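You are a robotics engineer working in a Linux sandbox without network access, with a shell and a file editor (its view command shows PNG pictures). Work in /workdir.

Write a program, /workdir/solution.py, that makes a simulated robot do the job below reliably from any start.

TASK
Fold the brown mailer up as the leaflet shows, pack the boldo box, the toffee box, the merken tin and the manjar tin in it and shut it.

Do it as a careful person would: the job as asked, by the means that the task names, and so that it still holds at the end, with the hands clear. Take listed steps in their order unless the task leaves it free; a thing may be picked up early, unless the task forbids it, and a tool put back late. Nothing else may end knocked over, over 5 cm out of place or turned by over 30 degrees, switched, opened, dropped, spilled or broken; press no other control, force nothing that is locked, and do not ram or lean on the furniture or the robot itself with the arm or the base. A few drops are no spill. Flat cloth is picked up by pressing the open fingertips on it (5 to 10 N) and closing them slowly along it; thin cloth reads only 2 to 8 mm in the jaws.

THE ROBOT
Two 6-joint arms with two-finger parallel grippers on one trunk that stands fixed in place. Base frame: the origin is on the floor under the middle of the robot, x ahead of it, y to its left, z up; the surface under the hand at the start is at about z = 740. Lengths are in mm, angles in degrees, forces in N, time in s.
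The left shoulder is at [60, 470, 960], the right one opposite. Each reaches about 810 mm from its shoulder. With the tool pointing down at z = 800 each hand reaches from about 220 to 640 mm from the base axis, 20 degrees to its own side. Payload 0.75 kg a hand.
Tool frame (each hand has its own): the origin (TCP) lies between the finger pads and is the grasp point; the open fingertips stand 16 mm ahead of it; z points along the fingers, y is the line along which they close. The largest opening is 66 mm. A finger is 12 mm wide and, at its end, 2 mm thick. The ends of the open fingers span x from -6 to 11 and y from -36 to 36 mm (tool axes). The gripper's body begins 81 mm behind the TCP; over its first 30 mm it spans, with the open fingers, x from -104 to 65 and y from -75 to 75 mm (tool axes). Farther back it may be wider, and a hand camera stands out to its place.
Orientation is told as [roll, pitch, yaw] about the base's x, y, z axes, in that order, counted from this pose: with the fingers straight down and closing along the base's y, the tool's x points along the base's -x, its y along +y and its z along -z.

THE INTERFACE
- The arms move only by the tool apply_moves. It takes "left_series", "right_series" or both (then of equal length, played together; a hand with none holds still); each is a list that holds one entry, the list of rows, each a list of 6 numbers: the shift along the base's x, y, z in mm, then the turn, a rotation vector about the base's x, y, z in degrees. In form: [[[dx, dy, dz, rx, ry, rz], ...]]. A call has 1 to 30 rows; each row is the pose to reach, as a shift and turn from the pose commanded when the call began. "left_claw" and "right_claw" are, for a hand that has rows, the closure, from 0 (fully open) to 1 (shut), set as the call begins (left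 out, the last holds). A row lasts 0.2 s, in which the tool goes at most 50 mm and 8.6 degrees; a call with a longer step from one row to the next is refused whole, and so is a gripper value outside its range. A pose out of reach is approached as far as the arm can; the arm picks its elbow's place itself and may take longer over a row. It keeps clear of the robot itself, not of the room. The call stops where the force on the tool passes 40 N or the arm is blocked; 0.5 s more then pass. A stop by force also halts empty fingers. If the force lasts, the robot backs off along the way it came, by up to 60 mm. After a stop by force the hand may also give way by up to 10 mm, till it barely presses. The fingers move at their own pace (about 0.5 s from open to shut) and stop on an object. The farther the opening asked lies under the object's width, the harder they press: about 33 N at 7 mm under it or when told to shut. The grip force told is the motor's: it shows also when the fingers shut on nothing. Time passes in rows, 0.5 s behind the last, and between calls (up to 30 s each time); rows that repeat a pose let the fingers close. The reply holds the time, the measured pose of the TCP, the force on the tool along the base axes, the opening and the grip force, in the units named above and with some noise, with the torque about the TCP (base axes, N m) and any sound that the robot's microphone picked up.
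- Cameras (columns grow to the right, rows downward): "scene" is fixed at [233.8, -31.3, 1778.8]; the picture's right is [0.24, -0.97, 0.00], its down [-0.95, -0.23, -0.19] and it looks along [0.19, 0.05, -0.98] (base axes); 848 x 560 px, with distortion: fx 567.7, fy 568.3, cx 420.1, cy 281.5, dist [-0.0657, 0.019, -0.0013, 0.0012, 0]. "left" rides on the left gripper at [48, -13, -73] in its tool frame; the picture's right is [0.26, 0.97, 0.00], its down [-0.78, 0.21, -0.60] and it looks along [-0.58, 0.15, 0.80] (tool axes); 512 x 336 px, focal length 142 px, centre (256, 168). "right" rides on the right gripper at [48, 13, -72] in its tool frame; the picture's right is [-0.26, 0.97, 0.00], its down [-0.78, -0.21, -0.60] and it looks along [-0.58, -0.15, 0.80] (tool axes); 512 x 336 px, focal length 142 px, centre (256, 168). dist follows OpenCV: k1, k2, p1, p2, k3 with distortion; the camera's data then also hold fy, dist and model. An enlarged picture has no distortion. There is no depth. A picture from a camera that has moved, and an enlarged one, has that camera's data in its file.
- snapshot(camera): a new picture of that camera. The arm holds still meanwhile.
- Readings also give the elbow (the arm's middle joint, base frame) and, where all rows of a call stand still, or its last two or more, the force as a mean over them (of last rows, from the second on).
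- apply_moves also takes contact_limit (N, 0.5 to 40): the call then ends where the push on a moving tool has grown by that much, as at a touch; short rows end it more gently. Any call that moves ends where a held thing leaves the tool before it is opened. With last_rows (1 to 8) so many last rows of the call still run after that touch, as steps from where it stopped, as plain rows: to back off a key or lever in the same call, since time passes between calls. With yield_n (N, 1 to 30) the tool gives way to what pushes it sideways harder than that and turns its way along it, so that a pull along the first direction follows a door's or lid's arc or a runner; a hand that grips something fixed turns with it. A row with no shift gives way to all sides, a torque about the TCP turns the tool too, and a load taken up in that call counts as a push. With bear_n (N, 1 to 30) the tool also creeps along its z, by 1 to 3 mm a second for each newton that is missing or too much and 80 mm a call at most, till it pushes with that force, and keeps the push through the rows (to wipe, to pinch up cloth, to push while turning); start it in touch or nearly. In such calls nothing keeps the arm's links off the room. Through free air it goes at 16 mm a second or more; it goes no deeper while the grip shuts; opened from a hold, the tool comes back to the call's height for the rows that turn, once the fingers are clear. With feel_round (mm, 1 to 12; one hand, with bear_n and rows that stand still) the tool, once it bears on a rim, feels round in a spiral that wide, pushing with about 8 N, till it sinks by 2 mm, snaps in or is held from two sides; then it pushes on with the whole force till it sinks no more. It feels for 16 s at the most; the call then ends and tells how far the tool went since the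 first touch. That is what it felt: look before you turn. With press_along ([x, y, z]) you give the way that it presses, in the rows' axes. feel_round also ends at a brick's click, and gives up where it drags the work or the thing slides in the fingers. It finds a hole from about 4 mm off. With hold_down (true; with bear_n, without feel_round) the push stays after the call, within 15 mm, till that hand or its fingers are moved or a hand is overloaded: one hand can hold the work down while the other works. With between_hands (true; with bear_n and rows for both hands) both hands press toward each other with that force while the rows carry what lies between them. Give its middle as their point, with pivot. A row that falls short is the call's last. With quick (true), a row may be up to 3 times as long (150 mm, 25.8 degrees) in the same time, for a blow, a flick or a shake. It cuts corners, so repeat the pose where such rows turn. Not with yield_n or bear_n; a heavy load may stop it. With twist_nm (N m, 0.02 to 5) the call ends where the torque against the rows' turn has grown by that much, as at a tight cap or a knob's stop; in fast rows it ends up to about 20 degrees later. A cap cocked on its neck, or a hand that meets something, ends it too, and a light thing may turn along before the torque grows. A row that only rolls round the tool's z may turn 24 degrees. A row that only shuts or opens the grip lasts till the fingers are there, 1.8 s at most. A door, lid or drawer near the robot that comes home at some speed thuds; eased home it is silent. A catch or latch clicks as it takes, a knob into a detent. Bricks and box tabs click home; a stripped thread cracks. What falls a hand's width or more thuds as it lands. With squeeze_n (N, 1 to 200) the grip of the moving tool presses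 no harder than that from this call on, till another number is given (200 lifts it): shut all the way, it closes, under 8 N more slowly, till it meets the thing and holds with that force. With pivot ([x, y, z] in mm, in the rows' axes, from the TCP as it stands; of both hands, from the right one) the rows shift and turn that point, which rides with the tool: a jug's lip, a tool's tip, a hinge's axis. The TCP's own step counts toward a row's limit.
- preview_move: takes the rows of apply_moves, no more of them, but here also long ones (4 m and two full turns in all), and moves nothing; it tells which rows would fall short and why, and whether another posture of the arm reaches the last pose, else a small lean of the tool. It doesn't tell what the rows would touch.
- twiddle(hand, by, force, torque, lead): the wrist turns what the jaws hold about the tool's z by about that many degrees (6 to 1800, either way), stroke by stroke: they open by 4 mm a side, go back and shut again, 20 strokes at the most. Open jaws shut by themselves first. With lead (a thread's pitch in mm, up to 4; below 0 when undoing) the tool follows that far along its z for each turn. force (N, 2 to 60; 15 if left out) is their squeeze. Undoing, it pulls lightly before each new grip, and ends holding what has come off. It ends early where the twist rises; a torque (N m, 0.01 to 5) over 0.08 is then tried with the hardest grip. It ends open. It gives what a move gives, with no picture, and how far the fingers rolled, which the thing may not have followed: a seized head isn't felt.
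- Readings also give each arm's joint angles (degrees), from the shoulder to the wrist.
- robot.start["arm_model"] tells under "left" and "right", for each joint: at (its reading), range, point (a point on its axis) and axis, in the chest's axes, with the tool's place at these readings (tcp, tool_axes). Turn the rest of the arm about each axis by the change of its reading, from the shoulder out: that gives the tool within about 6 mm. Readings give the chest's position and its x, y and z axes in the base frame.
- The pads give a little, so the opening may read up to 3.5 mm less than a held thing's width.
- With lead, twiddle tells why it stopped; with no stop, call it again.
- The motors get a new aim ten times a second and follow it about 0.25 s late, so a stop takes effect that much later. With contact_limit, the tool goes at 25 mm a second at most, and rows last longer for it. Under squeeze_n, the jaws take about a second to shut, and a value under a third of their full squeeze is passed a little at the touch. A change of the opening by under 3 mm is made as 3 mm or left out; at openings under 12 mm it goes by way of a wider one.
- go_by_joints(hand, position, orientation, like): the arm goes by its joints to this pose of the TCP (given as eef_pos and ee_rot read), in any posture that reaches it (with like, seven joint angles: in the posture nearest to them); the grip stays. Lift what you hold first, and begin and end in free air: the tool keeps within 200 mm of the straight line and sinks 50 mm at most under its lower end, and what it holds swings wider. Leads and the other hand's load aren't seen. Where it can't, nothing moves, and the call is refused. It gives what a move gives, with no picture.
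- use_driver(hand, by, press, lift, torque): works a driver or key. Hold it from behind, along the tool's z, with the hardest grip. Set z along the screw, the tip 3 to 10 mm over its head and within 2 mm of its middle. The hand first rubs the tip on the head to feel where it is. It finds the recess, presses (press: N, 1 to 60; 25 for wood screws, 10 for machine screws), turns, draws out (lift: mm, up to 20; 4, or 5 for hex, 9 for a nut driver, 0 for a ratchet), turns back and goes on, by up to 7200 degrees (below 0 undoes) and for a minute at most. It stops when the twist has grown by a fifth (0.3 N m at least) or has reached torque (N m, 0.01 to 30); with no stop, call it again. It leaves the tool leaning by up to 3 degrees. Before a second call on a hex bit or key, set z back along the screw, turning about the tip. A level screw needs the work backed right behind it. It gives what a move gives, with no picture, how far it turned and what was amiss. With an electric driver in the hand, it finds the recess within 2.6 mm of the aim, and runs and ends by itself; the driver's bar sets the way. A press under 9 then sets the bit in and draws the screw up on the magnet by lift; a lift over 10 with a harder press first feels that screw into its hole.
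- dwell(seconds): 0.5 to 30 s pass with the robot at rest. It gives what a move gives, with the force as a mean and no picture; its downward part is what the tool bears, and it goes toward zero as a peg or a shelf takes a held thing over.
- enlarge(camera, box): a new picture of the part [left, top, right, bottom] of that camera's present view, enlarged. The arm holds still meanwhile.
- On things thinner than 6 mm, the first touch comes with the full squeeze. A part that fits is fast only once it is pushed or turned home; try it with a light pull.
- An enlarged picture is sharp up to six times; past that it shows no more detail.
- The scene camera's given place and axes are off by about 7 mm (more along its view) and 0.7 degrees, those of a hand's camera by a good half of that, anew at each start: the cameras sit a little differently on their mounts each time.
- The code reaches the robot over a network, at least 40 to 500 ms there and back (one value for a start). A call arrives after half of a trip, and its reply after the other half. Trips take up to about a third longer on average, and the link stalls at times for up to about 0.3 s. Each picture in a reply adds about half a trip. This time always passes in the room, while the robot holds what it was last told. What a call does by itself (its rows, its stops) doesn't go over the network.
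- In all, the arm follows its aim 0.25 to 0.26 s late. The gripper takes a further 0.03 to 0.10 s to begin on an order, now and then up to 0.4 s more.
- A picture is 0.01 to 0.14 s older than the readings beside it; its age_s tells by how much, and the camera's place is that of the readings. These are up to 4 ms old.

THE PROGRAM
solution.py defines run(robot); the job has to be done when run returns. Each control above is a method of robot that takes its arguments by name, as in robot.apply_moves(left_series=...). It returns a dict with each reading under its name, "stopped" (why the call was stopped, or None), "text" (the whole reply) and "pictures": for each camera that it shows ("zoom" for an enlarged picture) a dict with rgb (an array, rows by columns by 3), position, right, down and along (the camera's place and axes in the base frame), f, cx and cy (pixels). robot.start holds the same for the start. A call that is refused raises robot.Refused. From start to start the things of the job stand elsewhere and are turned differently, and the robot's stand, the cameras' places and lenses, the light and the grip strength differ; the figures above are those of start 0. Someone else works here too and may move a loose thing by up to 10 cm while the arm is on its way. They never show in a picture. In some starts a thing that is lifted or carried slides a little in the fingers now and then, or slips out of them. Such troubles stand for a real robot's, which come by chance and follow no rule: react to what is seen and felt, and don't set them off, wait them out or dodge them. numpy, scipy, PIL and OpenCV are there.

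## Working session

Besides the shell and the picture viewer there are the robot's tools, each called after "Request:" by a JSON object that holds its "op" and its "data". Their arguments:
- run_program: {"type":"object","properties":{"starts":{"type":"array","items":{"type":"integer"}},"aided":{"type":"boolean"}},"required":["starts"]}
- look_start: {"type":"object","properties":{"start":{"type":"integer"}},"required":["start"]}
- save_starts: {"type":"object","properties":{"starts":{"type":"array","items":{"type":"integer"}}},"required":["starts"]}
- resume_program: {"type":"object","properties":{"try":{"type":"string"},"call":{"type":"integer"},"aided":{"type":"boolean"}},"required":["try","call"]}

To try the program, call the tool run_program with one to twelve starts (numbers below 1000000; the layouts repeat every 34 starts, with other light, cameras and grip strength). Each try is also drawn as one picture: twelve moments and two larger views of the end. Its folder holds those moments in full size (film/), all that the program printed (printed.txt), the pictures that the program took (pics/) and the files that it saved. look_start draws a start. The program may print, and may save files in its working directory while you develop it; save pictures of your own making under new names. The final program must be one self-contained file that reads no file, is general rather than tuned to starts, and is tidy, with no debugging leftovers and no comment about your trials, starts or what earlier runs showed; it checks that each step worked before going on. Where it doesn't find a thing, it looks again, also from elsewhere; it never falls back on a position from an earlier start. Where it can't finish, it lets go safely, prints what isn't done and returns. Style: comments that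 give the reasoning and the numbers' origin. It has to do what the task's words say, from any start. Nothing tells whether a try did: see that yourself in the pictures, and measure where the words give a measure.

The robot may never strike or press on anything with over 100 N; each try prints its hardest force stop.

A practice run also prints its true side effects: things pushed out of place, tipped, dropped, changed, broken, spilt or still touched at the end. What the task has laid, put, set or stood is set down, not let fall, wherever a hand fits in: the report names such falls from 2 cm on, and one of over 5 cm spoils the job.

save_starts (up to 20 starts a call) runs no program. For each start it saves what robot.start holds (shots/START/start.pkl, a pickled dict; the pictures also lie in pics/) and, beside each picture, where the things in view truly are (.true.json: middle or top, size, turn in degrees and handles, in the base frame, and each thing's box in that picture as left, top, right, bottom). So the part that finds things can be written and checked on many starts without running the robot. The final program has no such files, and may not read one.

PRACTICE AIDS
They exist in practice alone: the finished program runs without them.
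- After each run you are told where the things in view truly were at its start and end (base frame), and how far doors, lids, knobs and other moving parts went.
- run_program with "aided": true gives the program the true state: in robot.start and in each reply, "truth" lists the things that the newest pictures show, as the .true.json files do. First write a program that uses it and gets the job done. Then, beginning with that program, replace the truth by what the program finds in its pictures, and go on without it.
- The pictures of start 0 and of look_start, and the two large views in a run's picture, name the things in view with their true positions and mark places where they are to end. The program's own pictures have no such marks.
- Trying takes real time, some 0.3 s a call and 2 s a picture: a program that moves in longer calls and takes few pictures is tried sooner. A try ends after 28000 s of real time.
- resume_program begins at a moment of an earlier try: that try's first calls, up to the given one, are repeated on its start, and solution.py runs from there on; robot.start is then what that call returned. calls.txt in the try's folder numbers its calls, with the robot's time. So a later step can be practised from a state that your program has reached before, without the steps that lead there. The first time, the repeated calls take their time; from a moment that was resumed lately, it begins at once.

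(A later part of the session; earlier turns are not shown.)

Request:
{"op": "run_program", "data": {"starts": [35], "aided": true}}

```text
start 35: the program ran to its end; ended at 14 s after 13 calls; force stops 0; side effects: none; picture: runs/004_start35/film.png
truly, at the start (base frame, mm): brown mailer middle [333.0, -65.0, 741.0], turned -81.0 degrees; boldo box middle [368.0, 284.0, 755.0], turned -32.0 degrees; brown mailer inside top [337.0, -65.0, 743.0], turned -81.0 degrees; toffee box middle [501.0, 174.0, 751.0], turned -113.0 degrees; merken tin middle [282.0, -374.0, 755.0], turned 11.0 degrees; manjar tin middle [609.0, -240.0, 755.0], turned -136.0 degrees; brown mailer left wall top middle [306.0, 98.0, 741.0], turned to 0.0 degrees (shut 90.0, open 0.0); brown mailer left inner wall middle [300.0, 130.0, 741.0], turned to 0.0 degrees (shut 90.0, open 0.0); brown mailer left outer wall middle [311.0, 66.0, 741.0], turned to -0.0 degrees (shut 90.0, open 0.0); brown mailer left back ear middle [396.0, 72.0, 741.0], turned to 0.0 degrees (shut 90.0, open 0.0); brown mailer left front ear middle [229.0, 44.0, 741.0], turned to -0.0 degrees (shut 90.0, open 0.0); brown mailer right wall top middle [360.0, -229.0, 741.0], turned to 0.0 degrees (shut 90.0, open 0.0); brown mailer right inner wall middle [365.0, -261.0, 741.0], turned to 0.0 degrees (shut 90.0, open 0.0); brown mailer right outer wall middle [354.0, -196.0, 741.0], turned to -0.0 degrees (shut 90.0, open 0.0); brown mailer left lid wing middle [483.0, 75.0, 741.0], turned to 0.0 degrees (shut 90.0, open 0.0); brown mailer right front ear middle [269.0, -202.0, 741.0], turned to -0.0 degrees (shut 90.0, open 0.0)
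truly, at the end (base frame, mm): brown mailer middle [333.0, -65.0, 741.0], turned -81.0 degrees; boldo box middle [368.0, 284.0, 755.0], turned -32.0 degrees; brown mailer inside top [337.0, -65.0, 743.0], turned -81.0 degrees; toffee box middle [501.0, 174.0, 751.0], turned -113.0 degrees; merken tin middle [282.0, -374.0, 755.0], turned 11.0 degrees; manjar tin middle [609.0, -240.0, 755.0], turned -136.0 degrees; brown mailer back wall middle [418.0, -51.0, 741.0], turned to -0.0 degrees (shut 90.0, open 0.0); brown mailer right back ear middle [436.0, -175.0, 741.0], turned to 0.0 degrees (shut 90.0, open 0.0); brown mailer lid middle [501.0, -37.0, 741.0], turned to -0.0 degrees (shut 90.0, open 0.0); brown mailer right outer wall middle [354.0, -196.0, 741.0], turned to -0.0 degrees (shut 90.0, open 0.0); brown mailer right lid wing middle [520.0, -149.0, 741.0], turned to 0.0 degrees (shut 90.0, open 0.0); brown mailer front wall middle [248.0, -79.0, 741.0], turned to 0.0 degrees (shut 90.0, open 0.0); brown mailer left back ear middle [396.0, 72.0, 741.0], turned to 0.0 degrees (shut 90.0, open 0.0); brown mailer right wall top middle [360.0, -229.0, 741.0], turned to 0.0 degrees (shut 90.0, open 0.0); brown mailer left outer wall middle [311.0, 66.0, 741.0], turned to -0.0 degrees (shut 90.0, open 0.0); brown mailer right front ear middle [269.0, -202.0, 741.0], turned to -0.0 degrees (shut 90.0, open 0.0)
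truly, parts that move: brown mailer left wall top turns from 90 (shut) to 0 (open) degrees: 0 at the start, 0 to 0 on the way, 0 at the end; brown mailer left inner wall turns from 90 (shut) to 0 (open) degrees: 0 at the start, 0 to 0 on the way, 0 at the end; brown mailer left outer wall turns from 90 (shut) to 0 (open) degrees: -0 at the start, -0 to -0 on the way, -0 at the end; brown mailer left back ear turns from 90 (shut) to 0 (open) degrees: 0 at the start, 0 to 0 on the way, 0 at the end; brown mailer left front ear turns from 90 (shut) to 0 (open) degrees: -0 at the start, -0 to -0 on the way, -0 at the end; brown mailer right wall top turns from 90 (shut) to 0 (open) degrees: 0 at the start, 0 to 0 on the way, 0 at the end; brown mailer right inner wall turns from 90 (shut) to 0 (open) degrees: 0 at the start, 0 to 0 on the way, 0 at the end; brown mailer right outer wall turns from 90 (shut) to 0 (open) degrees: -0 at the start, -0 to -0 on the way, -0 at the end
e': [162.0, 86.0], 'yaw': -81.0}, {'name': 'toffee box', 'centre': [501.0, 174.0, 751.0], 'size': [66.0, 40.0, 22.0], 'yaw': -113.0, 'tilt': 0, 'foot_top_z': [740.0, 762.0]}, {'name': 'merken tin', 'centre': [282.0, -374.0, 755.0], 'size': [42.0, 42.0, 30.0], 'yaw': 11.0, 'tilt': 0, 'foot_top_z': [740.0, 770.0]}, {'name': 'manjar tin', 'centre': [609.0, -240.0, 755.0], 'size': [50.0, 50.0, 30.0], 'yaw': -136.0, 'tilt': 0, 'foot_top_z': [740.0, 770.0]}, {'name': 'brown mailer back wall', 'centre': [418.0, -51.0, 741.0], 'moves': 'turns', 'axis': [0.16, -0.99, 0.0], 'pivot': [388.0, -56.0, 741.0], 'now': -0.0, 'shut_open': [90.0, 0.0]}, {'name': 'brown mailer right back ear', 'centre': [436.0, -175.0, 741.0], 'handles': [[436.0, -195.0, 741.0]], 'moves': 'turns', 'axis': [-0.99, -0.16, 0.0], 'pivot':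 [434.0, -150.0, 741.0], 'now': 0.0, 'shut_open': [90.0, 0.0]}, {'name': 'brown mailer lid', 'centre': [501.0, -37.0, 741.0], 'moves': 'turns', 'axis': [0.16, -0.99, 0.0], 'pivot': [447.0, -46.0, 741.0], 'now': -0.0, 'shut_open': [90.0, 0.0]}, {'name': 'brown mailer right outer wall', 'centre': [354.0, -196.0, 741.0], 'moves': 'turns', 'axis': [-0.99, -0.16, 0.0], 'pivot': [349.0, -167.0, 741.0], 'now': -0.0, 'shut_open': [90.0, 0.0]}, {'name': 'brown mailer right lid wing', 'centre': [520.0, -149.0, 741.0], 'handles': [[535.0, -168.0, 741.0]], 'moves': 'turns', 'axis': [-0.99, -0.16, 0.0], 'pivot': [514.0, -128.0, 741.0], 'now': 0.0, 'shut_open': [90.0, 0.0]}, {'name': 'brown mailer front wall', 'centre': [248.0, -79.0, 741.0], 'moves': 'turns', 'axis': [-0.16, 0.99, 0.0], 'pivot': [277.0, -74.0, 741.0], 'now': 0.0, 'shut_open': [90.0, 0.0]}, {'name': 'brown mailer left back ear', 'centre': [396.0, 72.0, 741.0], 'handles': [[389.0, 90.0, 741.0]], 'moves': 'turns', 'axis': [0.99, 0.16, 0.0], 'pivot': [402.0, 48.0, 741.0], 'now': 0.0, 'shut_open': [90.0, 0.0]}, {'name': 'brown mailer right wall top', 'centre': [360.0, -229.0, 741.0], 'moves': 'turns', 'axis': [-0.99, -0.16, 0.0], 'pivot': [359.0, -225.0, 741.0], 'now': 0.0, 'shut_open': [90.0, 0.0]}, {'name': 'brown mailer left outer wall', 'centre': [311.0, 66.0, 741.0], 'moves': 'turns', 'axis': [0.99, 0.16, 0.0], 'pivot': [316.0, 37.0, 741.0], 'now': -0.0, 'shut_open': [90.0, 0.0]}, {'name': 'brown mailer right front ear', 'centre': [269.0, -202.0, 741.0], 'handles': [[276.0, -221.0, 741.0]], 'moves': 'turns', 'axis': [-0.99, -0.16, 0.0], 'pivot': [263.0, -178.0, 741.0], 'now': -0.0, 'shut_open': [90.0, 0.0]}]
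```

```bash
cd /workdir/runs/004_start35 && ls . film pics && cat calls.txt | cut -c1-200 && grep -v "^{'stopped" printed.txt | cut -c1-600 | head -60; grep "^{'stopped" printed.txt | head -1 | cut -c1-1500; grep -n -A12 -i "row" printed.txt | cut -c1-700 | head -30
```

```text
.:
calls.txt
film
film.png
pics
printed.txt
solution.py

film:
00_0s.png
01_0s.png
02_3s.png
03_3s.png
04_3s.png
05_9s.png
06_9s.png
07_14s.png
08_14s.png
09_14s.png
10_14s.png
11_14s.png

pics:
000_left.json
000_left.png
000_right.json
000_right.png
000_scene.json
000_scene.png
002_scene.json
002_scene.png
003_zoom.json
003_zoom.png
004_zoom.json
004_zoom.png
007_zoom.json
007_zoom.png
010_zoom.json
010_zoom.png
012_zoom.json
012_zoom.png
015_zoom.json
015_zoom.png
1 3.0 s apply_moves
2 3.1 s snapshot
3 3.4 s enlarge
4 3.6 s enlarge
5 3.8 s preview_move
6 6.9 s apply_moves
7 7.0 s enlarge
8 8.7 s apply_moves
9 8.8 s enlarge
10 12.0 s apply_moves
11 12.1 s enlarge
12 13.8 s apply_moves
13 14.0 s enlarge
['Refused', '__class__', '__delattr__', '__dict__', '__dir__', '__doc__', '__eq__', '__firstlineno__', '__format__', '__ge__', '__getattr__', '__getattribute__', '__getstate__', '__gt__', '__hash__', '__init__', '__init_subclass__', '__le__', '__lt__', '__module__', '__ne__', '__new__', '__reduce__', '__reduce_ex__', '__repr__', '__setattr__', '__sizeof__', '__static_attributes__', '__str__', '__subclasshook__', '__weakref__', '_answer', '_n', 'start']
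t: 3.0
left_eef_pos: [378.7, 428.6, 1003.2]
left_ee_rot: [0.1, 1.3, 0.0]
left_contact_force: [11.5, -1.2, 2.5]
left_wrist_torque: [0.11, 0.34, -0.01]
left_gripper_width: 65.9
left_grip_force: 0.0
left_joint angles: [7.4, -5.2, 0.0, 106.9, 0.1, 79.6, 7.3]
left_elbow: [91.9, 465.9, 1263.9]
right_eef_pos: [380.6, -428.8, 1003.8]
right_ee_rot: [-0.1, 0.4, 0.0]
right_contact_force: [5.3, 0.3, 4.0]
right_wrist_torque: [0.0, 0.33, -0.01]
right_gripper_width: 65.9
right_grip_force: 0.1
right_joint angles: [7.3, -5.4, 0.0, 107.1, -0.1, 78.8, 7.3]
right_elbow: [91.0, -466.0, 1263.9]
left joints allow a turn about the tool's z of: [180.0, -160.0]
right joints allow a turn about the tool's z of: [160.0, -180.0]
chest position: [0.2, -0.2, 960.0]
chest axes: [[1.0, 0.0, 0.0], [0.0, 1.0, 0.0], [0.0, 0.0, 1.0]]
taken
2.08 times; it has an f, cx and cy of its own
{'position': array([  74.4,  -69.7, 1698. ]), 'right': array([ 0.0996, -0.995 ,  0.    ]), 'down': array([-0.9319, -0.0933, -0.3504]), 'along': array([ 0.3487,  0.0349, -0.9366]), 'f': 1200.7, 'cx': 405.6, 'cy': 260.0, 'age_s': 0.075, 'rgb': (565, 848, 3)}
left hand would fall short: row 4, 5 (row 4: joint 2 at its end (1 is at the shoulder); short by 1.0 mm and 39.0 degrees; no clear posture reaches the last pose from here)
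t: 6.9
left_eef_pos: [377.9, 428.8, 1003.3]
left_ee_rot: [0.1, 1.3, -0.1]
left_contact_force: [6.8, -1.3, 1.5]
left_wrist_torque: [0.09, 0.27, -0.01]
left_gripper_width: 65.9
left_grip_force: 0.0
left_joint angles: [7.3, -5.3, 0.0, 107.1, 0.1, 79.6, 7.1]
left_elbow: [91.2, 466.1, 1264.0]
right_eef_pos: [373.4, -71.6, 999.3]
right_ee_rot: [88.6, 0.5, 0.0]
right_contact_force: [-8.5, -4.6, 3.6]
right_wrist_torque: [-0.23, -0.02, -0.1]
right_gripper_width: 65.9
right_grip_force: 0.1
right_joint angles: [32.4, 20.7, 0.0, 115.1, 113.5, 67.0, -49.8]
right_elbow: [197.1, -383.2, 1219.2]
right joints allow a turn about the tool's z of: [220.0, -120.0]
chest position: [0.2, -0.2, 960.0]
chest axes: [[1.0, 0.0, 0.0], [0.0, 1.0, 0.0], [0.0, 0.0, 1.0]]
t: 8.7
left_eef_pos: [377.8, 428.8, 1003.3]
left_ee_rot: [0.1, 1.3, -0.1]
left_contact_force: [7.5, -1.1, 1.1]
left_mean force: [7.35, -1.52, 1.18]
left_wrist_torque: [0.07, 0.26, -0.02]
left_gripper_width: 65.9
left_grip_force: 0.0
left_joint angles: [7.3, -5.3, 0.0, 107.1, 0.1, 79.6, 7.1]
left_elbow: [91.2, 466.1, 1264.0]
right_eef_pos: [374.5, -70.8, 1000.6]
right_ee_rot: [89.1, 0.6, -0.1]
right_contact_force: [-7.9, -5.3, 2.5]
right_mean force: [-7.79, -4.5, 3.78]
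{'stopped': None, 'text': '..', 't': 3.0, 'left_eef_pos': [378.7, 428.6, 1003.2], 'left_ee_rot': [0.1, 1.3, 0.0], 'left_contact_force': [11.5, -1.2, 2.5], 'left_wrist_torque': [0.11, 0.34, -0.01], 'left_gripper_width': 65.9, 'left_grip_force': 0.0, 'left_joint angles': [7.4, -5.2, 0.0, 106.9, 0.1, 79.6, 7.3], 'left_elbow': [91.9, 465.9, 1263.9], 'right_eef_pos': [380.6, -428.8, 1003.8], 'right_ee_rot': [-0.1, 0.4, 0.0], 'right_contact_force': [5.3, 0.3, 4.0], 'right_wrist_torque': [0.0, 0.33, -0.01], 'right_gripper_width': 65.9, 'right_grip_force': 0.1, 'right_joint angles': [7.3, -5.4, 0.0, 107.1, -0.1, 78.8, 7.3], 'right_elbow': [91.0, -466.0, 1263.9], "left joints allow a turn about the tool's z of": [180.0, -160.0], "right joints allow a turn about the tool's z of": [160.0, -180.0], 'chest position': [0.2, -0.2, 960.0], 'chest axes': [[1.0, 0.0, 0.0], [0.0, 1.0, 0.0], [0.0, 0.0, 1.0]], 'truth': '..', 'pictures': '..'} []
29:left hand would fall short: row 4, 5 (row 4: joint 2 at its end (1 is at the shoulder); short by 1.0 mm and 39.0 degrees; no clear posture reaches the last pose from here)
30:{'stopped': None, 'text': '..', 'left hand would fall short': 'row 4, 5 (row 4: joint 2 at its end (1 is at the shoulder); short by 1.0 mm and 39.0 degrees; no clear posture reaches the last pose from here)', 'truth': '..', 'pictures': '..'} []
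31-t: 6.9
32-left_eef_pos: [377.9, 428.8, 1003.3]
33-left_ee_rot: [0.1, 1.3, -0.1]
34-left_contact_force: [6.8, -1.3, 1.5]
35-left_wrist_torque: [0.09, 0.27, -0.01]
36-left_gripper_width: 65.9
37-left_grip_force: 0.0
38-left_joint angles: [7.3, -5.3, 0.0, 107.1, 0.1, 79.6, 7.1]
39-left_elbow: [91.2, 466.1, 1264.0]
40-right_eef_pos: [373.4, -71.6, 999.3]
41-right_ee_rot: [88.6, 0.5, 0.0]
42-right_contact_force: [-8.5, -4.6, 3.6]
--
119:[{'name': 'brown mailer', 'centre': [333.0, -65.0, 741.0], 'size': [206.0, 113.0, 3.0], 'yaw': -81.0, 'tilt': 0, 'foot_top_z': [740.0, 743.0]}, {'name': 'boldo box', 'centre': [368.0, 284.0, 755.0], 'size': [70.0, 42.0, 30.0], 'yaw': -32.0, 'tilt': 0, 'foot_top_z': [740.0, 770.0]}, {'name': 'brown mailer inside', 'top': [337.0, -65.0, 743.0], 'size': [162.0, 86.0], 'yaw': -81.0}, {'name': 'toffee box', 'centre': [501.0, 174.0, 751.0], 'size': [66.0, 40.0, 22.0], 'yaw': -113.0, 'tilt': 0, 'foot_top_z': [740.0, 762.0]}, {'name': 'merken tin', 'centre': [282.0, -374.0, 755.0], 'size': [42.0, 42.0, 30.0], 'yaw': 11.0, 'tilt': 0, 'foot_top_z': [740.0, 770.0]}, {'name': 'manjar tin', 'centre':
```

View /workdir/runs/004_start35/film.png

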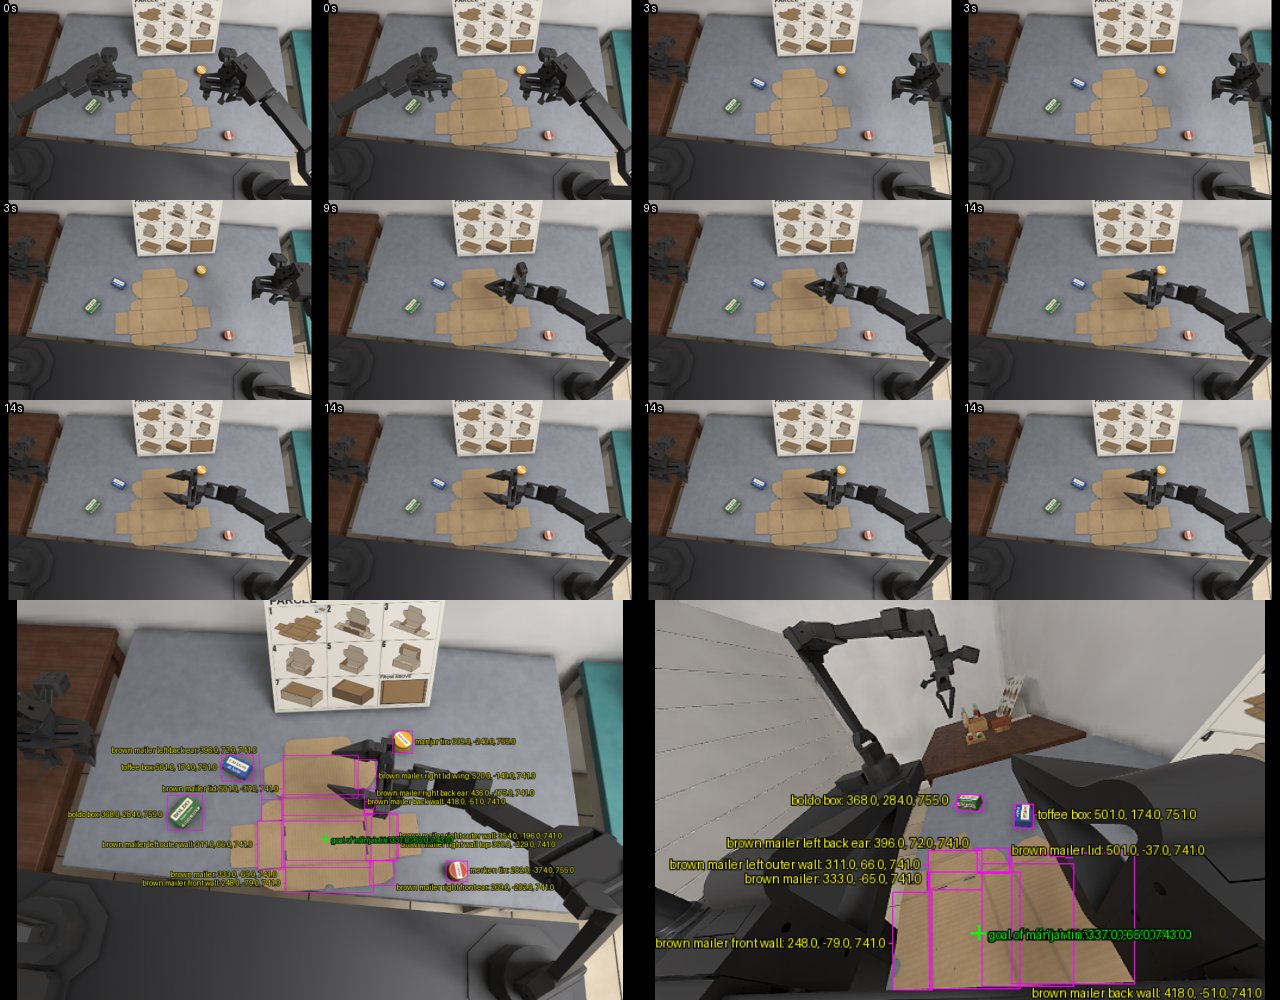

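```bash
cd /workdir/runs/004_start35 && python3 -c "
import cv2,numpy as np
a=[cv2.imread(f'pics/{n}_zoom.png') for n in ['007','010','012','015']]
print([x.shape for x in a])
f=lambda x: (255*(x/255.)**0.55).astype(np.uint8)
cv2.imwrite('/workdir/tmp/g.png',f(np.vstack([np.hstack(a[:2]),np.hstack(a[2:])])))
"
```

```text
[(565, 848, 3), (565, 848, 3), (565, 848, 3), (565, 848, 3)]
```

View /workdir/tmp/g.png

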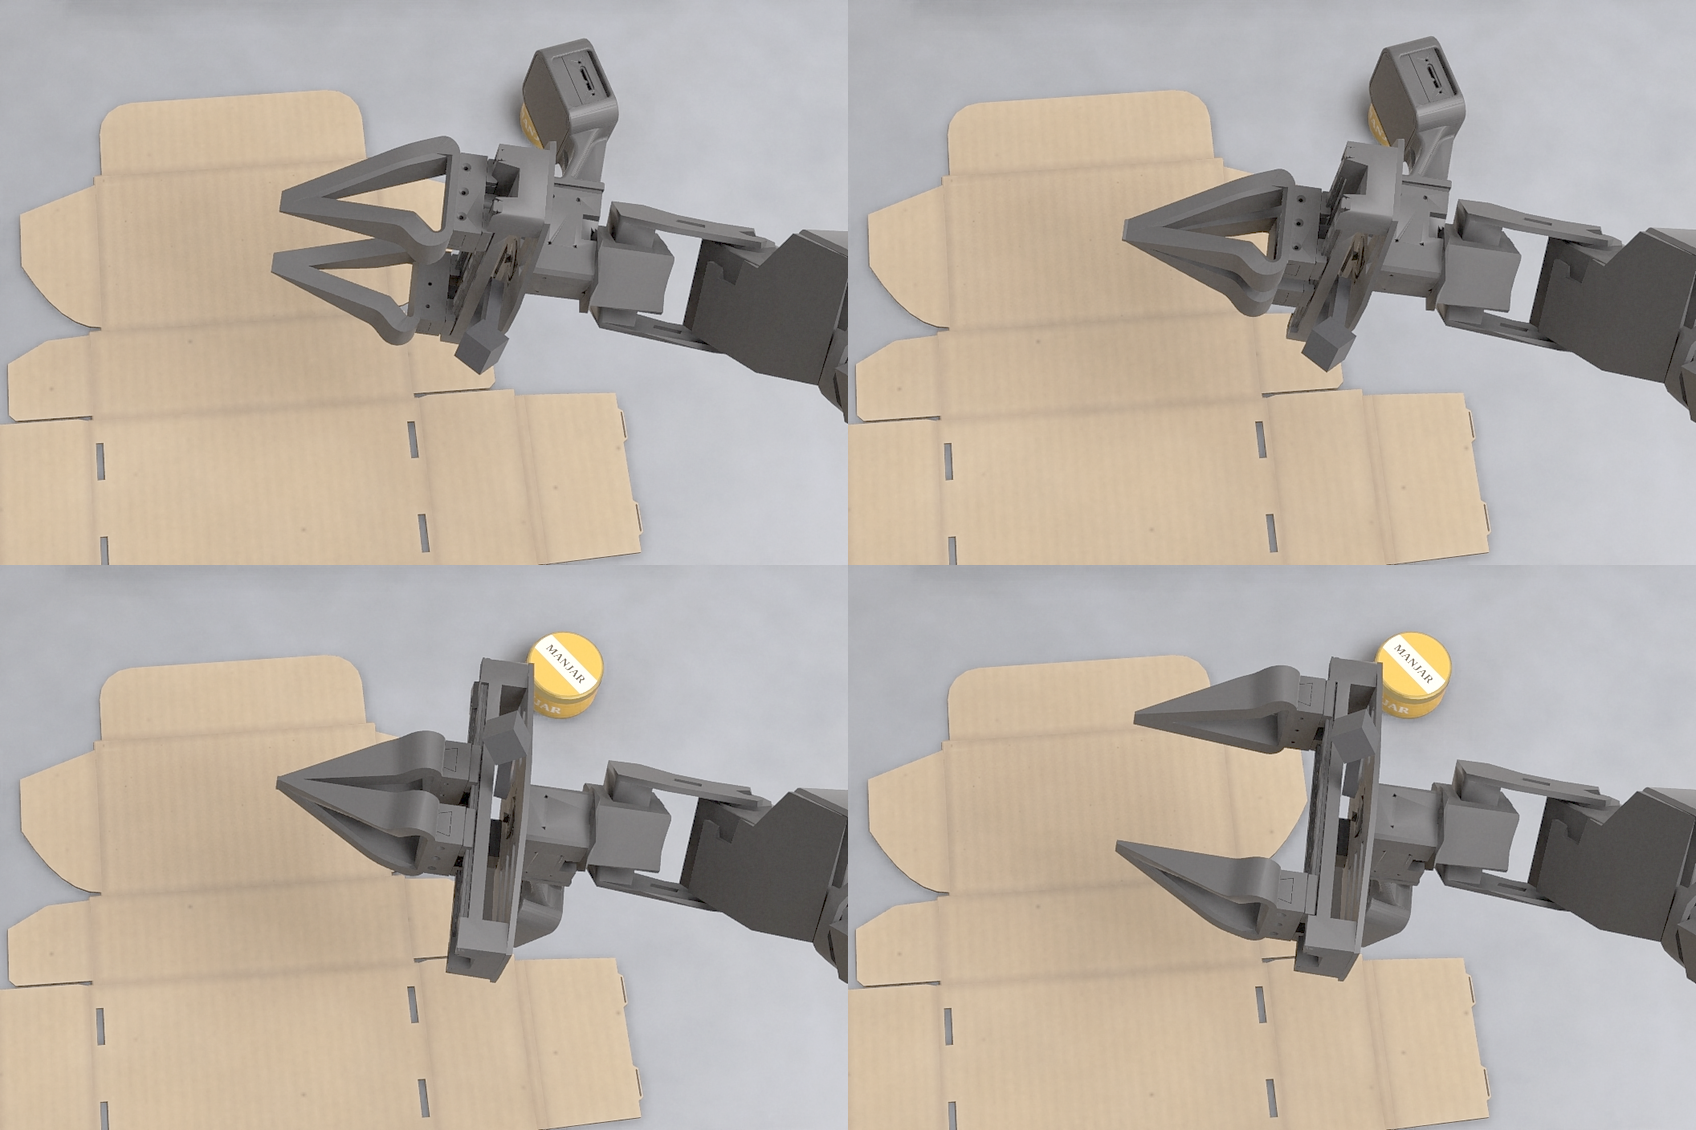

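View /workdir/runs/004_start35/pics/003_zoom.png

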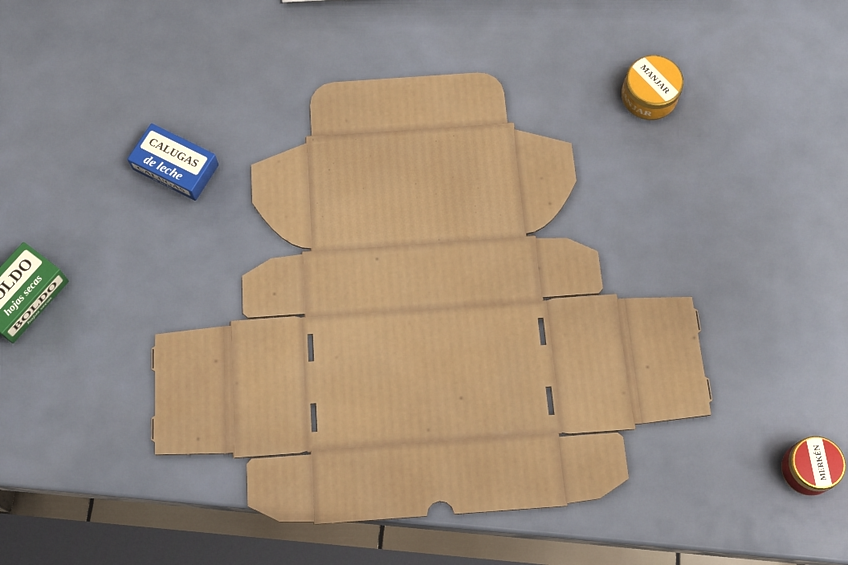

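View /workdir/runs/004_start35/pics/004_zoom.png

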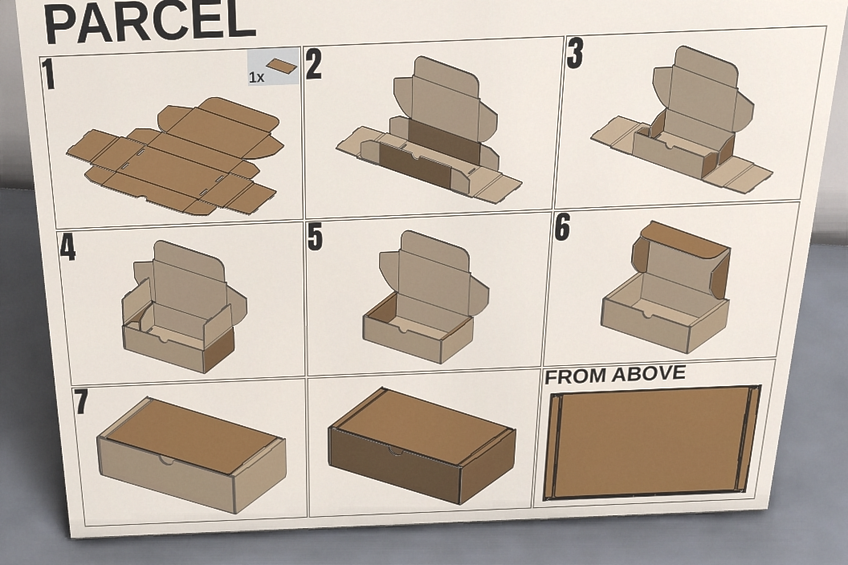

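```bash
cd /workdir && cat > tmp/rect.py <<'EOF'
import cv2,numpy as np,json
im=cv2.imread('runs/004_start35/pics/003_zoom.png'); c=json.load(open('runs/004_start35/pics/003_zoom.json'))
S=3.0
V,U=np.meshgrid(np.arange(250,-250,-1/S),np.arange(300,-135,-1/S))
a=np.radians(9.0)
def rect(o,a,k):
    X=o[0]+k*(U*np.cos(a)-V*np.sin(a));Y=o[1]+k*(U*np.sin(a)+V*np.cos(a))
    d=np.stack([X,Y,np.full_like(X,742.5)],-1)-c['position']
    z=d@c['along'];px=c['cx']+c['f']*(d@c['right'])/z;py=c['cy']+c['f']*(d@c['down'])/z
    return cv2.remap(im,px.astype('f4'),py.astype('f4'),cv2.INTER_CUBIC)
r=rect([333,-65],a,1)
m=((r[...,2].astype(int)-r[...,0])>25).astype(np.uint8)
n,l,st,ce=cv2.connectedComponentsWithStats(m); k=1+np.argmax(st[1:,4]); m=(l==k).astype(np.uint8)
cs,h=cv2.findContours(m,cv2.RETR_CCOMP,cv2.CHAIN_APPROX_NONE)
for cc in cs:
    P=np.c_[300-cc[:,0,1]/S,250-cc[:,0,0]/S]
    if 30<len(P)<500: print('hole',P.min(0),P.max(0))
    if len(P)>500:
        q=cv2.approxPolyDP(cc,2.5,True)[:,0]; print(np.round(np.c_[300-q[:,1]/S,250-q[:,0]/S],1).tolist())
cv2.imwrite('tmp/rect.png',r)
EOF
python3 tmp/rect.py
```

```text
[[275.3, -69.7], [277.7, -61.3], [275.7, 70.0], [274.0, 78.3], [269.0, 86.0], [261.7, 90.7], [254.3, 92.3], [224.3, 92.0], [222.3, 96.7], [216.3, 97.7], [197.7, 145.3], [162.0, 145.3], [140.7, 132.0], [127.3, 120.3], [121.0, 111.7], [117.0, 102.3], [116.7, 98.0], [115.0, 96.7], [114.0, 102.3], [111.3, 105.0], [109.0, 130.7], [94.7, 154.3], [61.7, 154.3], [57.0, 150.0], [56.0, 150.3], [55.3, 163.3], [51.0, 166.7], [47.7, 225.0], [46.7, 227.0], [37.7, 227.3], [35.0, 229.7], [17.7, 229.3], [14.3, 226.7], [-21.0, 226.3], [-23.7, 228.7], [-41.0, 228.7], [-44.0, 226.0], [-52.7, 225.7], [-53.7, 224.3], [-55.7, 164.7], [-59.7, 162.7], [-60.3, 148.0], [-65.3, 152.3],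 [-98.0, 152.0], [-105.3, 141.7], [-109.0, 142.0], [-111.0, 140.7], [-112.3, 141.7], [-110.3, 143.7], [-108.0, 143.7], [-106.0, 148.7], [-109.3, 147.3], [-106.3, 149.7], [-107.7, 151.7], [-105.3, 153.3], [-105.3, 154.7], [-108.0, 152.0], [-107.3, 149.7], [-109.3, 148.0], [-108.7, 150.7], [-109.3, 153.7], [-110.7, 152.7], [-110.3, 156.0], [-108.0, 154.3], [-104.7, 161.0], [-105.7, 161.3], [-105.3, 160.0], [-107.7, 158.0], [-108.3, 155.3], [-112.3, 157.3], [-111.3, 158.7], [-114.3, 158.7], [-117.0, 160.7], [-116.0, 162.3], [-114.0, 161.0], [-114.3, 160.0], [-111.0, 161.7], [-110.3, 163.0], [-112.3, 165.0], [-111.7, 163.3], [-113.3, 162.0], [-119.3, 164.7], [-121.0, 146.7], [-123.7, 136.3], [-122.7, 135.3], [-126.0, 123.3], [-134.7, 67.0], [-134.7, 51.0], [-120.7, 49.3], [-118.0, 65.0], [-116.3, 68.3], [-114.7, 12.3], [-106.7, 7.7], [-103.7, 1.3], [-105.7, -5.7], [-114.3, -11.3], [-113.0, -99.0], [-110.7, -103.0], [-109.0, -125.3], [-93.7, -151.0], [-61.3, -150.7], [-55.7, -145.7], [-55.0, -160.7], [-51.3, -161.7], [-46.3, -223.7], [-37.3, -224.0], [-33.7, -226.7], [-16.3, -226.0], [-12.7, -223.3], [21.0, -223.0], [25.7, -225.7], [42.0, -225.3], [45.3, -222.7], [53.3, -222.7], [54.7, -220.7], [56.3, -161.0], [60.7, -158.3], [60.7, -144.7], [61.7, -144.3], [66.3, -148.7], [99.7, -148.0], [113.3, -123.0], [114.7, -98.0], [117.3, -95.0], [117.3, -90.0], [118.3, -89.3], [123.7, -103.0], [131.3, -113.0], [142.0, -122.3], [165.7, -137.0], [201.3, -136.7], [203.3, -135.0], [219.3, -88.3], [225.7, -87.0], [226.3, -83.0], [227.7, -82.0], [250.0, -82.0], [262.3, -80.7], [270.7, -76.0]]
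hole [-120.33333333  143.        ] [-116.  146.]
hole [-116.33333333  152.33333333] [-112.33333333  157.66666667]
hole [-118.          147.33333333] [-110.33333333  152.33333333]
hole [-113.33333333  143.        ] [-109.          147.33333333]
hole [-60.66666667 102.        ] [-58.         109.33333333]
hole [ -57.66666667 -108.        ] [-54.66666667 -99.33333333]
hole [-42.33333333  95.33333333] [-19. 100.]
hole [-39.33333333 -97.        ] [-16.33333333 -92.33333333]
hole [16.66666667 96.33333333] [ 40. 101.]
hole [ 19.66666667 -96.33333333] [ 43.         -91.66666667]
hole [ 55.33333333 103.33333333] [ 57.66666667 109.66666667]
hole [  58.33333333 -104.        ] [ 61. -98.]
```

View /workdir/tmp/rect.png

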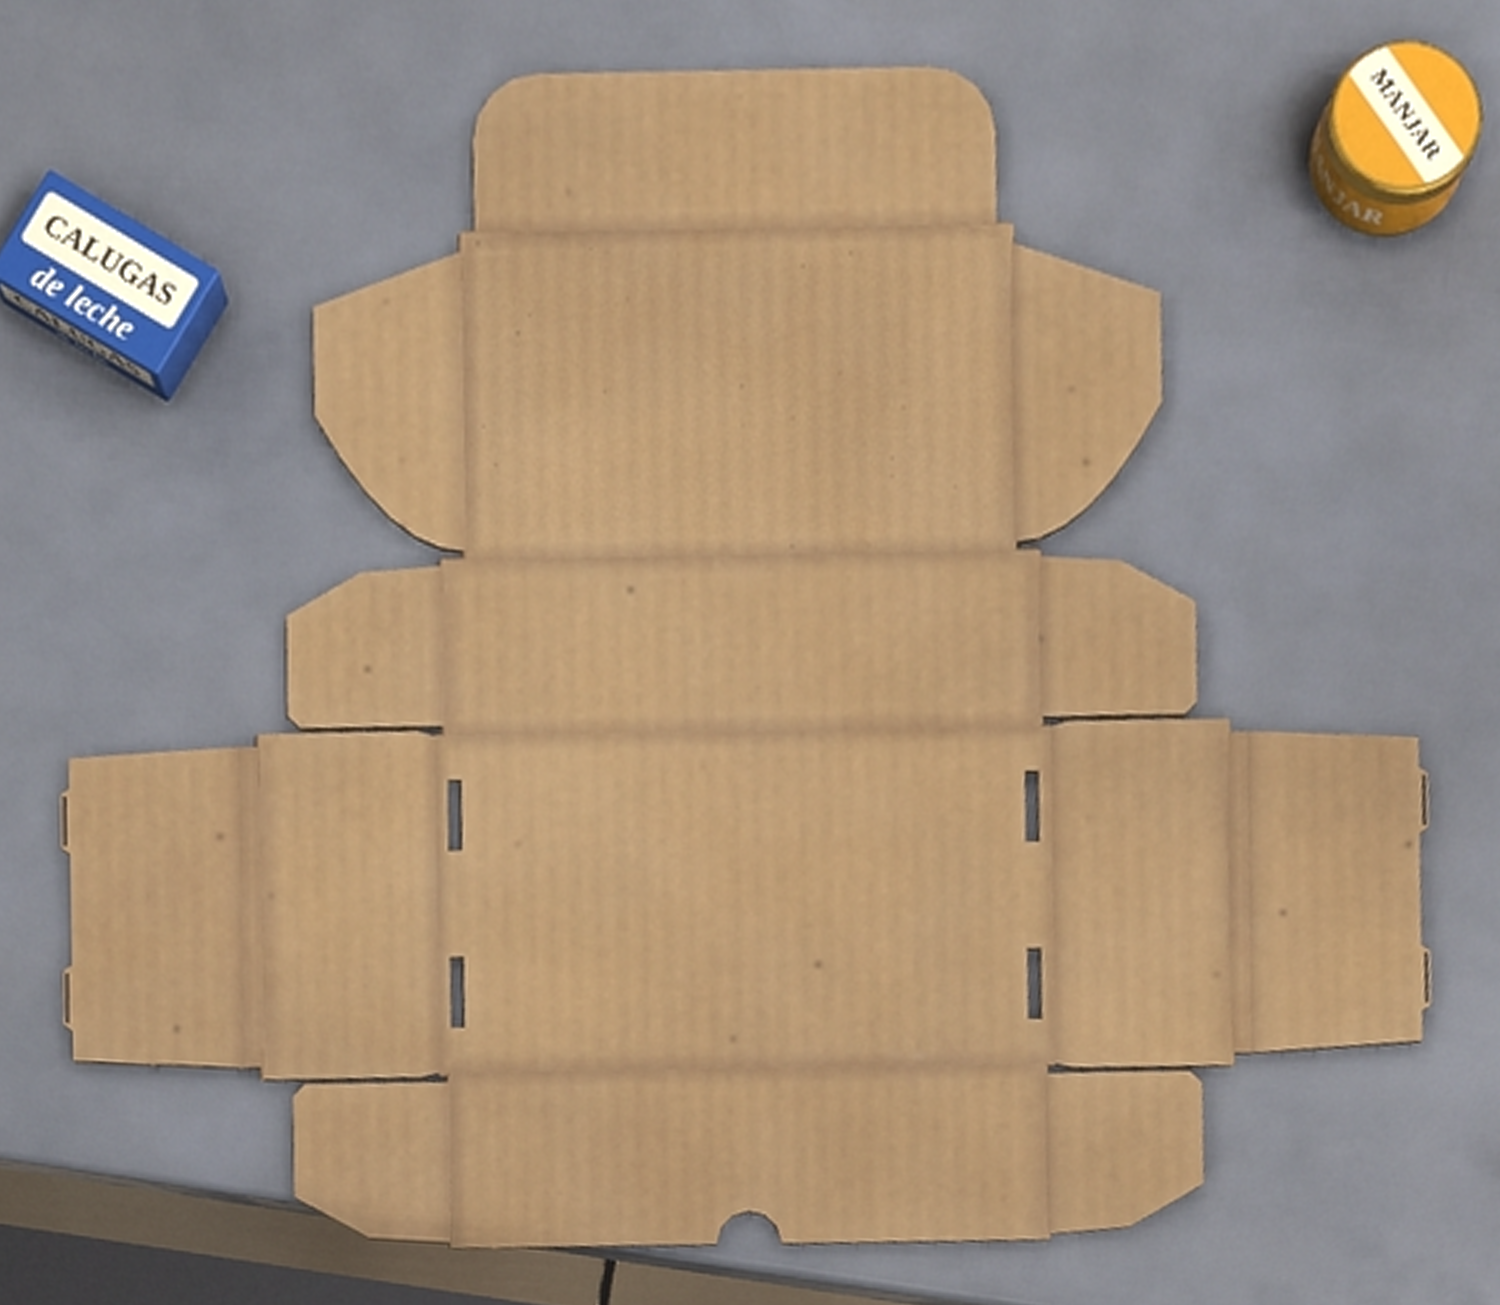

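```bash
mkdir -p /workdir/dev && cd /workdir/dev && cat > kin.py <<'EOF'
"""Offline kinematics of the arm, for reach studies."""
import numpy as np
from scipy.spatial.transform import Rotation as Rot
R0=np.diag([-1.,1,-1])
def rot(ax,deg): return Rot.from_rotvec(np.asarray(ax,float)*np.radians(deg)).as_matrix()
X,Y,Z=np.eye(3)
def ik(side,p,R):
    """returns joint angles (q1,q2,q4,q5,q6,q7) in a side-free convention or None, and the margin"""
    w=np.asarray(p)-200*R[:,2]-np.array([60,470*side,960])
    az=np.arctan2(w[1],w[0]); r=np.hypot(w[0],w[1]); d=np.hypot(r,w[2]); a,b=305.9,300.
    if d>=a+b: return None,(a+b-d)
    el=np.arctan2(w[2],r)+np.arccos((a*a+d*d-b*b)/(2*a*d))
    q2=90-np.degrees(el)-11.31
    e=np.array([a*np.cos(el),a*np.sin(el)]); fp=np.degrees(np.arctan2(-(w[2]-e[1]),r-e[0]))
    q4=fp+90-q2
    F=rot(Z,np.degrees(az))@rot(Y,fp)
    t=F.T@R[:,2]
    q6=np.degrees(np.arccos(t[0])); q5=np.degrees(np.arctan2(t[1],-t[2]))
    W=F@rot(X,q5)@rot(Y,q6)
    x=W.T@R[:,0]
    q7=np.degrees(np.arctan2(x[1],-x[2]))
    q=np.array([np.degrees(az),q2,q4,q5,q6,q7])
    return q,min(70-q2,q4-2,126-q6,175-abs(q5),175-abs(q7))
def tool(az,tilt,spin=0):
    """fingers lean by tilt toward azimuth az; spin 0: camera mount (-x) on the upper/front side"""
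    return rot(Z,az)@rot(Y,-tilt)@R0@rot(Z,spin)
if __name__=='__main__':
    np.set_printoptions(precision=1,suppress=True,linewidth=200)
    print(ik(1,[363.7,205,1035.5],R0),ik(-1,[333.4,-112.6,996.2],R0))
    for name,az,tilt in [('vert',0,0),('to -y 30',-90,30),('to -y 45',-90,45),('to -y 60',-90,60),('to -60 45',-60,45),('to +x 30',0,30),('to +x 45',0,45),('to -x 30',180,30),('to -x 45',180,45),('to +y 20',90,20),('to +y 35',90,35)]:
        print(name)
        for x in (200,300,400,500,600):
            ys=[y for y in range(-400,500,5) if (lambda R:(lambda r:r[0] is not None and r[1]>2)(ik(1,np.array([x,y,742])-16*R[:,2],R@rot(Z,0 if abs(az)<100 else 180))))(tool(az,tilt))]
            print('  ',x,min(ys) if ys else None,end=';')
        print()
EOF
python3 kin.py
```

```text
(array([-41.1,   8.4,  83.9,   0. ,  87.6, -41.1]), np.float64(38.3734099101481)) (array([52.6, 18.4, 77.3,  0. , 84.3, 52.6]), np.float64(41.65891966252181))
vert
   200 -105;   300 -70;   400 -15;   500 70;   600 225;
to -y 30
   200 -205;   300 -170;   400 -115;   500 -25;   600 135;
to -y 45
   200 -240;   300 -200;   400 -145;   500 -50;   600 125;
to -y 60
   200 -245;   300 -210;   400 -145;   500 -45;   600 180;
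to -60 45
   200 -230;   300 -210;   400 -170;   500 -105;   600 0;
to +x 30
   200 -115;   300 -100;   400 -65;   500 -10;   600 75;
to +x 45
   200 -100;   300 -95;   400 -70;   500 -25;   600 50;
to -x 30
   200 -60;   300 0;   400 90;   500 260;   600 None;
to -x 45
   200 -20;   300 55;   400 175;   500 None;   600 None;
to +y 20
   200 -30;   300 5;   400 60;   500 150;   600 305;
to +y 35
   200 30;   300 65;   400 120;   500 210;   600 375;
```

```bash
cd /workdir && cat > tmp/top.py <<'EOF'
import cv2,numpy as np,json,pickle
def proj(c,P):
    d=P-c['position']; z=d@c['along']; x=d@c['right']/z; y=d@c['down']/z
    if 'dist' in c:
        k1,k2,p1,p2,k3=c['dist']; r2=x*x+y*y; k=1+k1*r2+k2*r2*r2
        x,y=x*k+2*p1*x*y+p2*(r2+2*x*x),y*k+p1*(r2+2*y*y)+2*p2*x*y
    return c['cx']+c['f']*x,c['cy']+c.get('fy',c['f'])*y
ims=[]
for i in range(34):
    c=pickle.load(open(f'shots/{i}/start.pkl','rb'))['pictures']['scene']
    Y,X=np.meshgrid(np.arange(600,-600,-3.),np.arange(900,60,-3.))
    px,py=proj(c,np.stack([X,Y,np.full_like(X,740)],-1))
    im=cv2.remap(c['rgb'][...,::-1],px.astype('f4'),py.astype('f4'),cv2.INTER_LINEAR)
    for x in (200,300,600,700): cv2.line(im,(0,(900-x)//3),(400,(900-x)//3),(0,255,0) if x<400 else (0,0,255),1)
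    cv2.line(im,(200,0),(200,300),(0,255,0),1)
    cv2.putText(im,str(i),(5,25),0,0.9,(0,255,255),2)
    ims.append(im)
ims.append(ims[0]*0)
cv2.imwrite('tmp/top.png',np.vstack([np.hstack(ims[j*5:j*5+5]) for j in range(7)]))
EOF
python3 tmp/top.py
```

```text
(no output)
```

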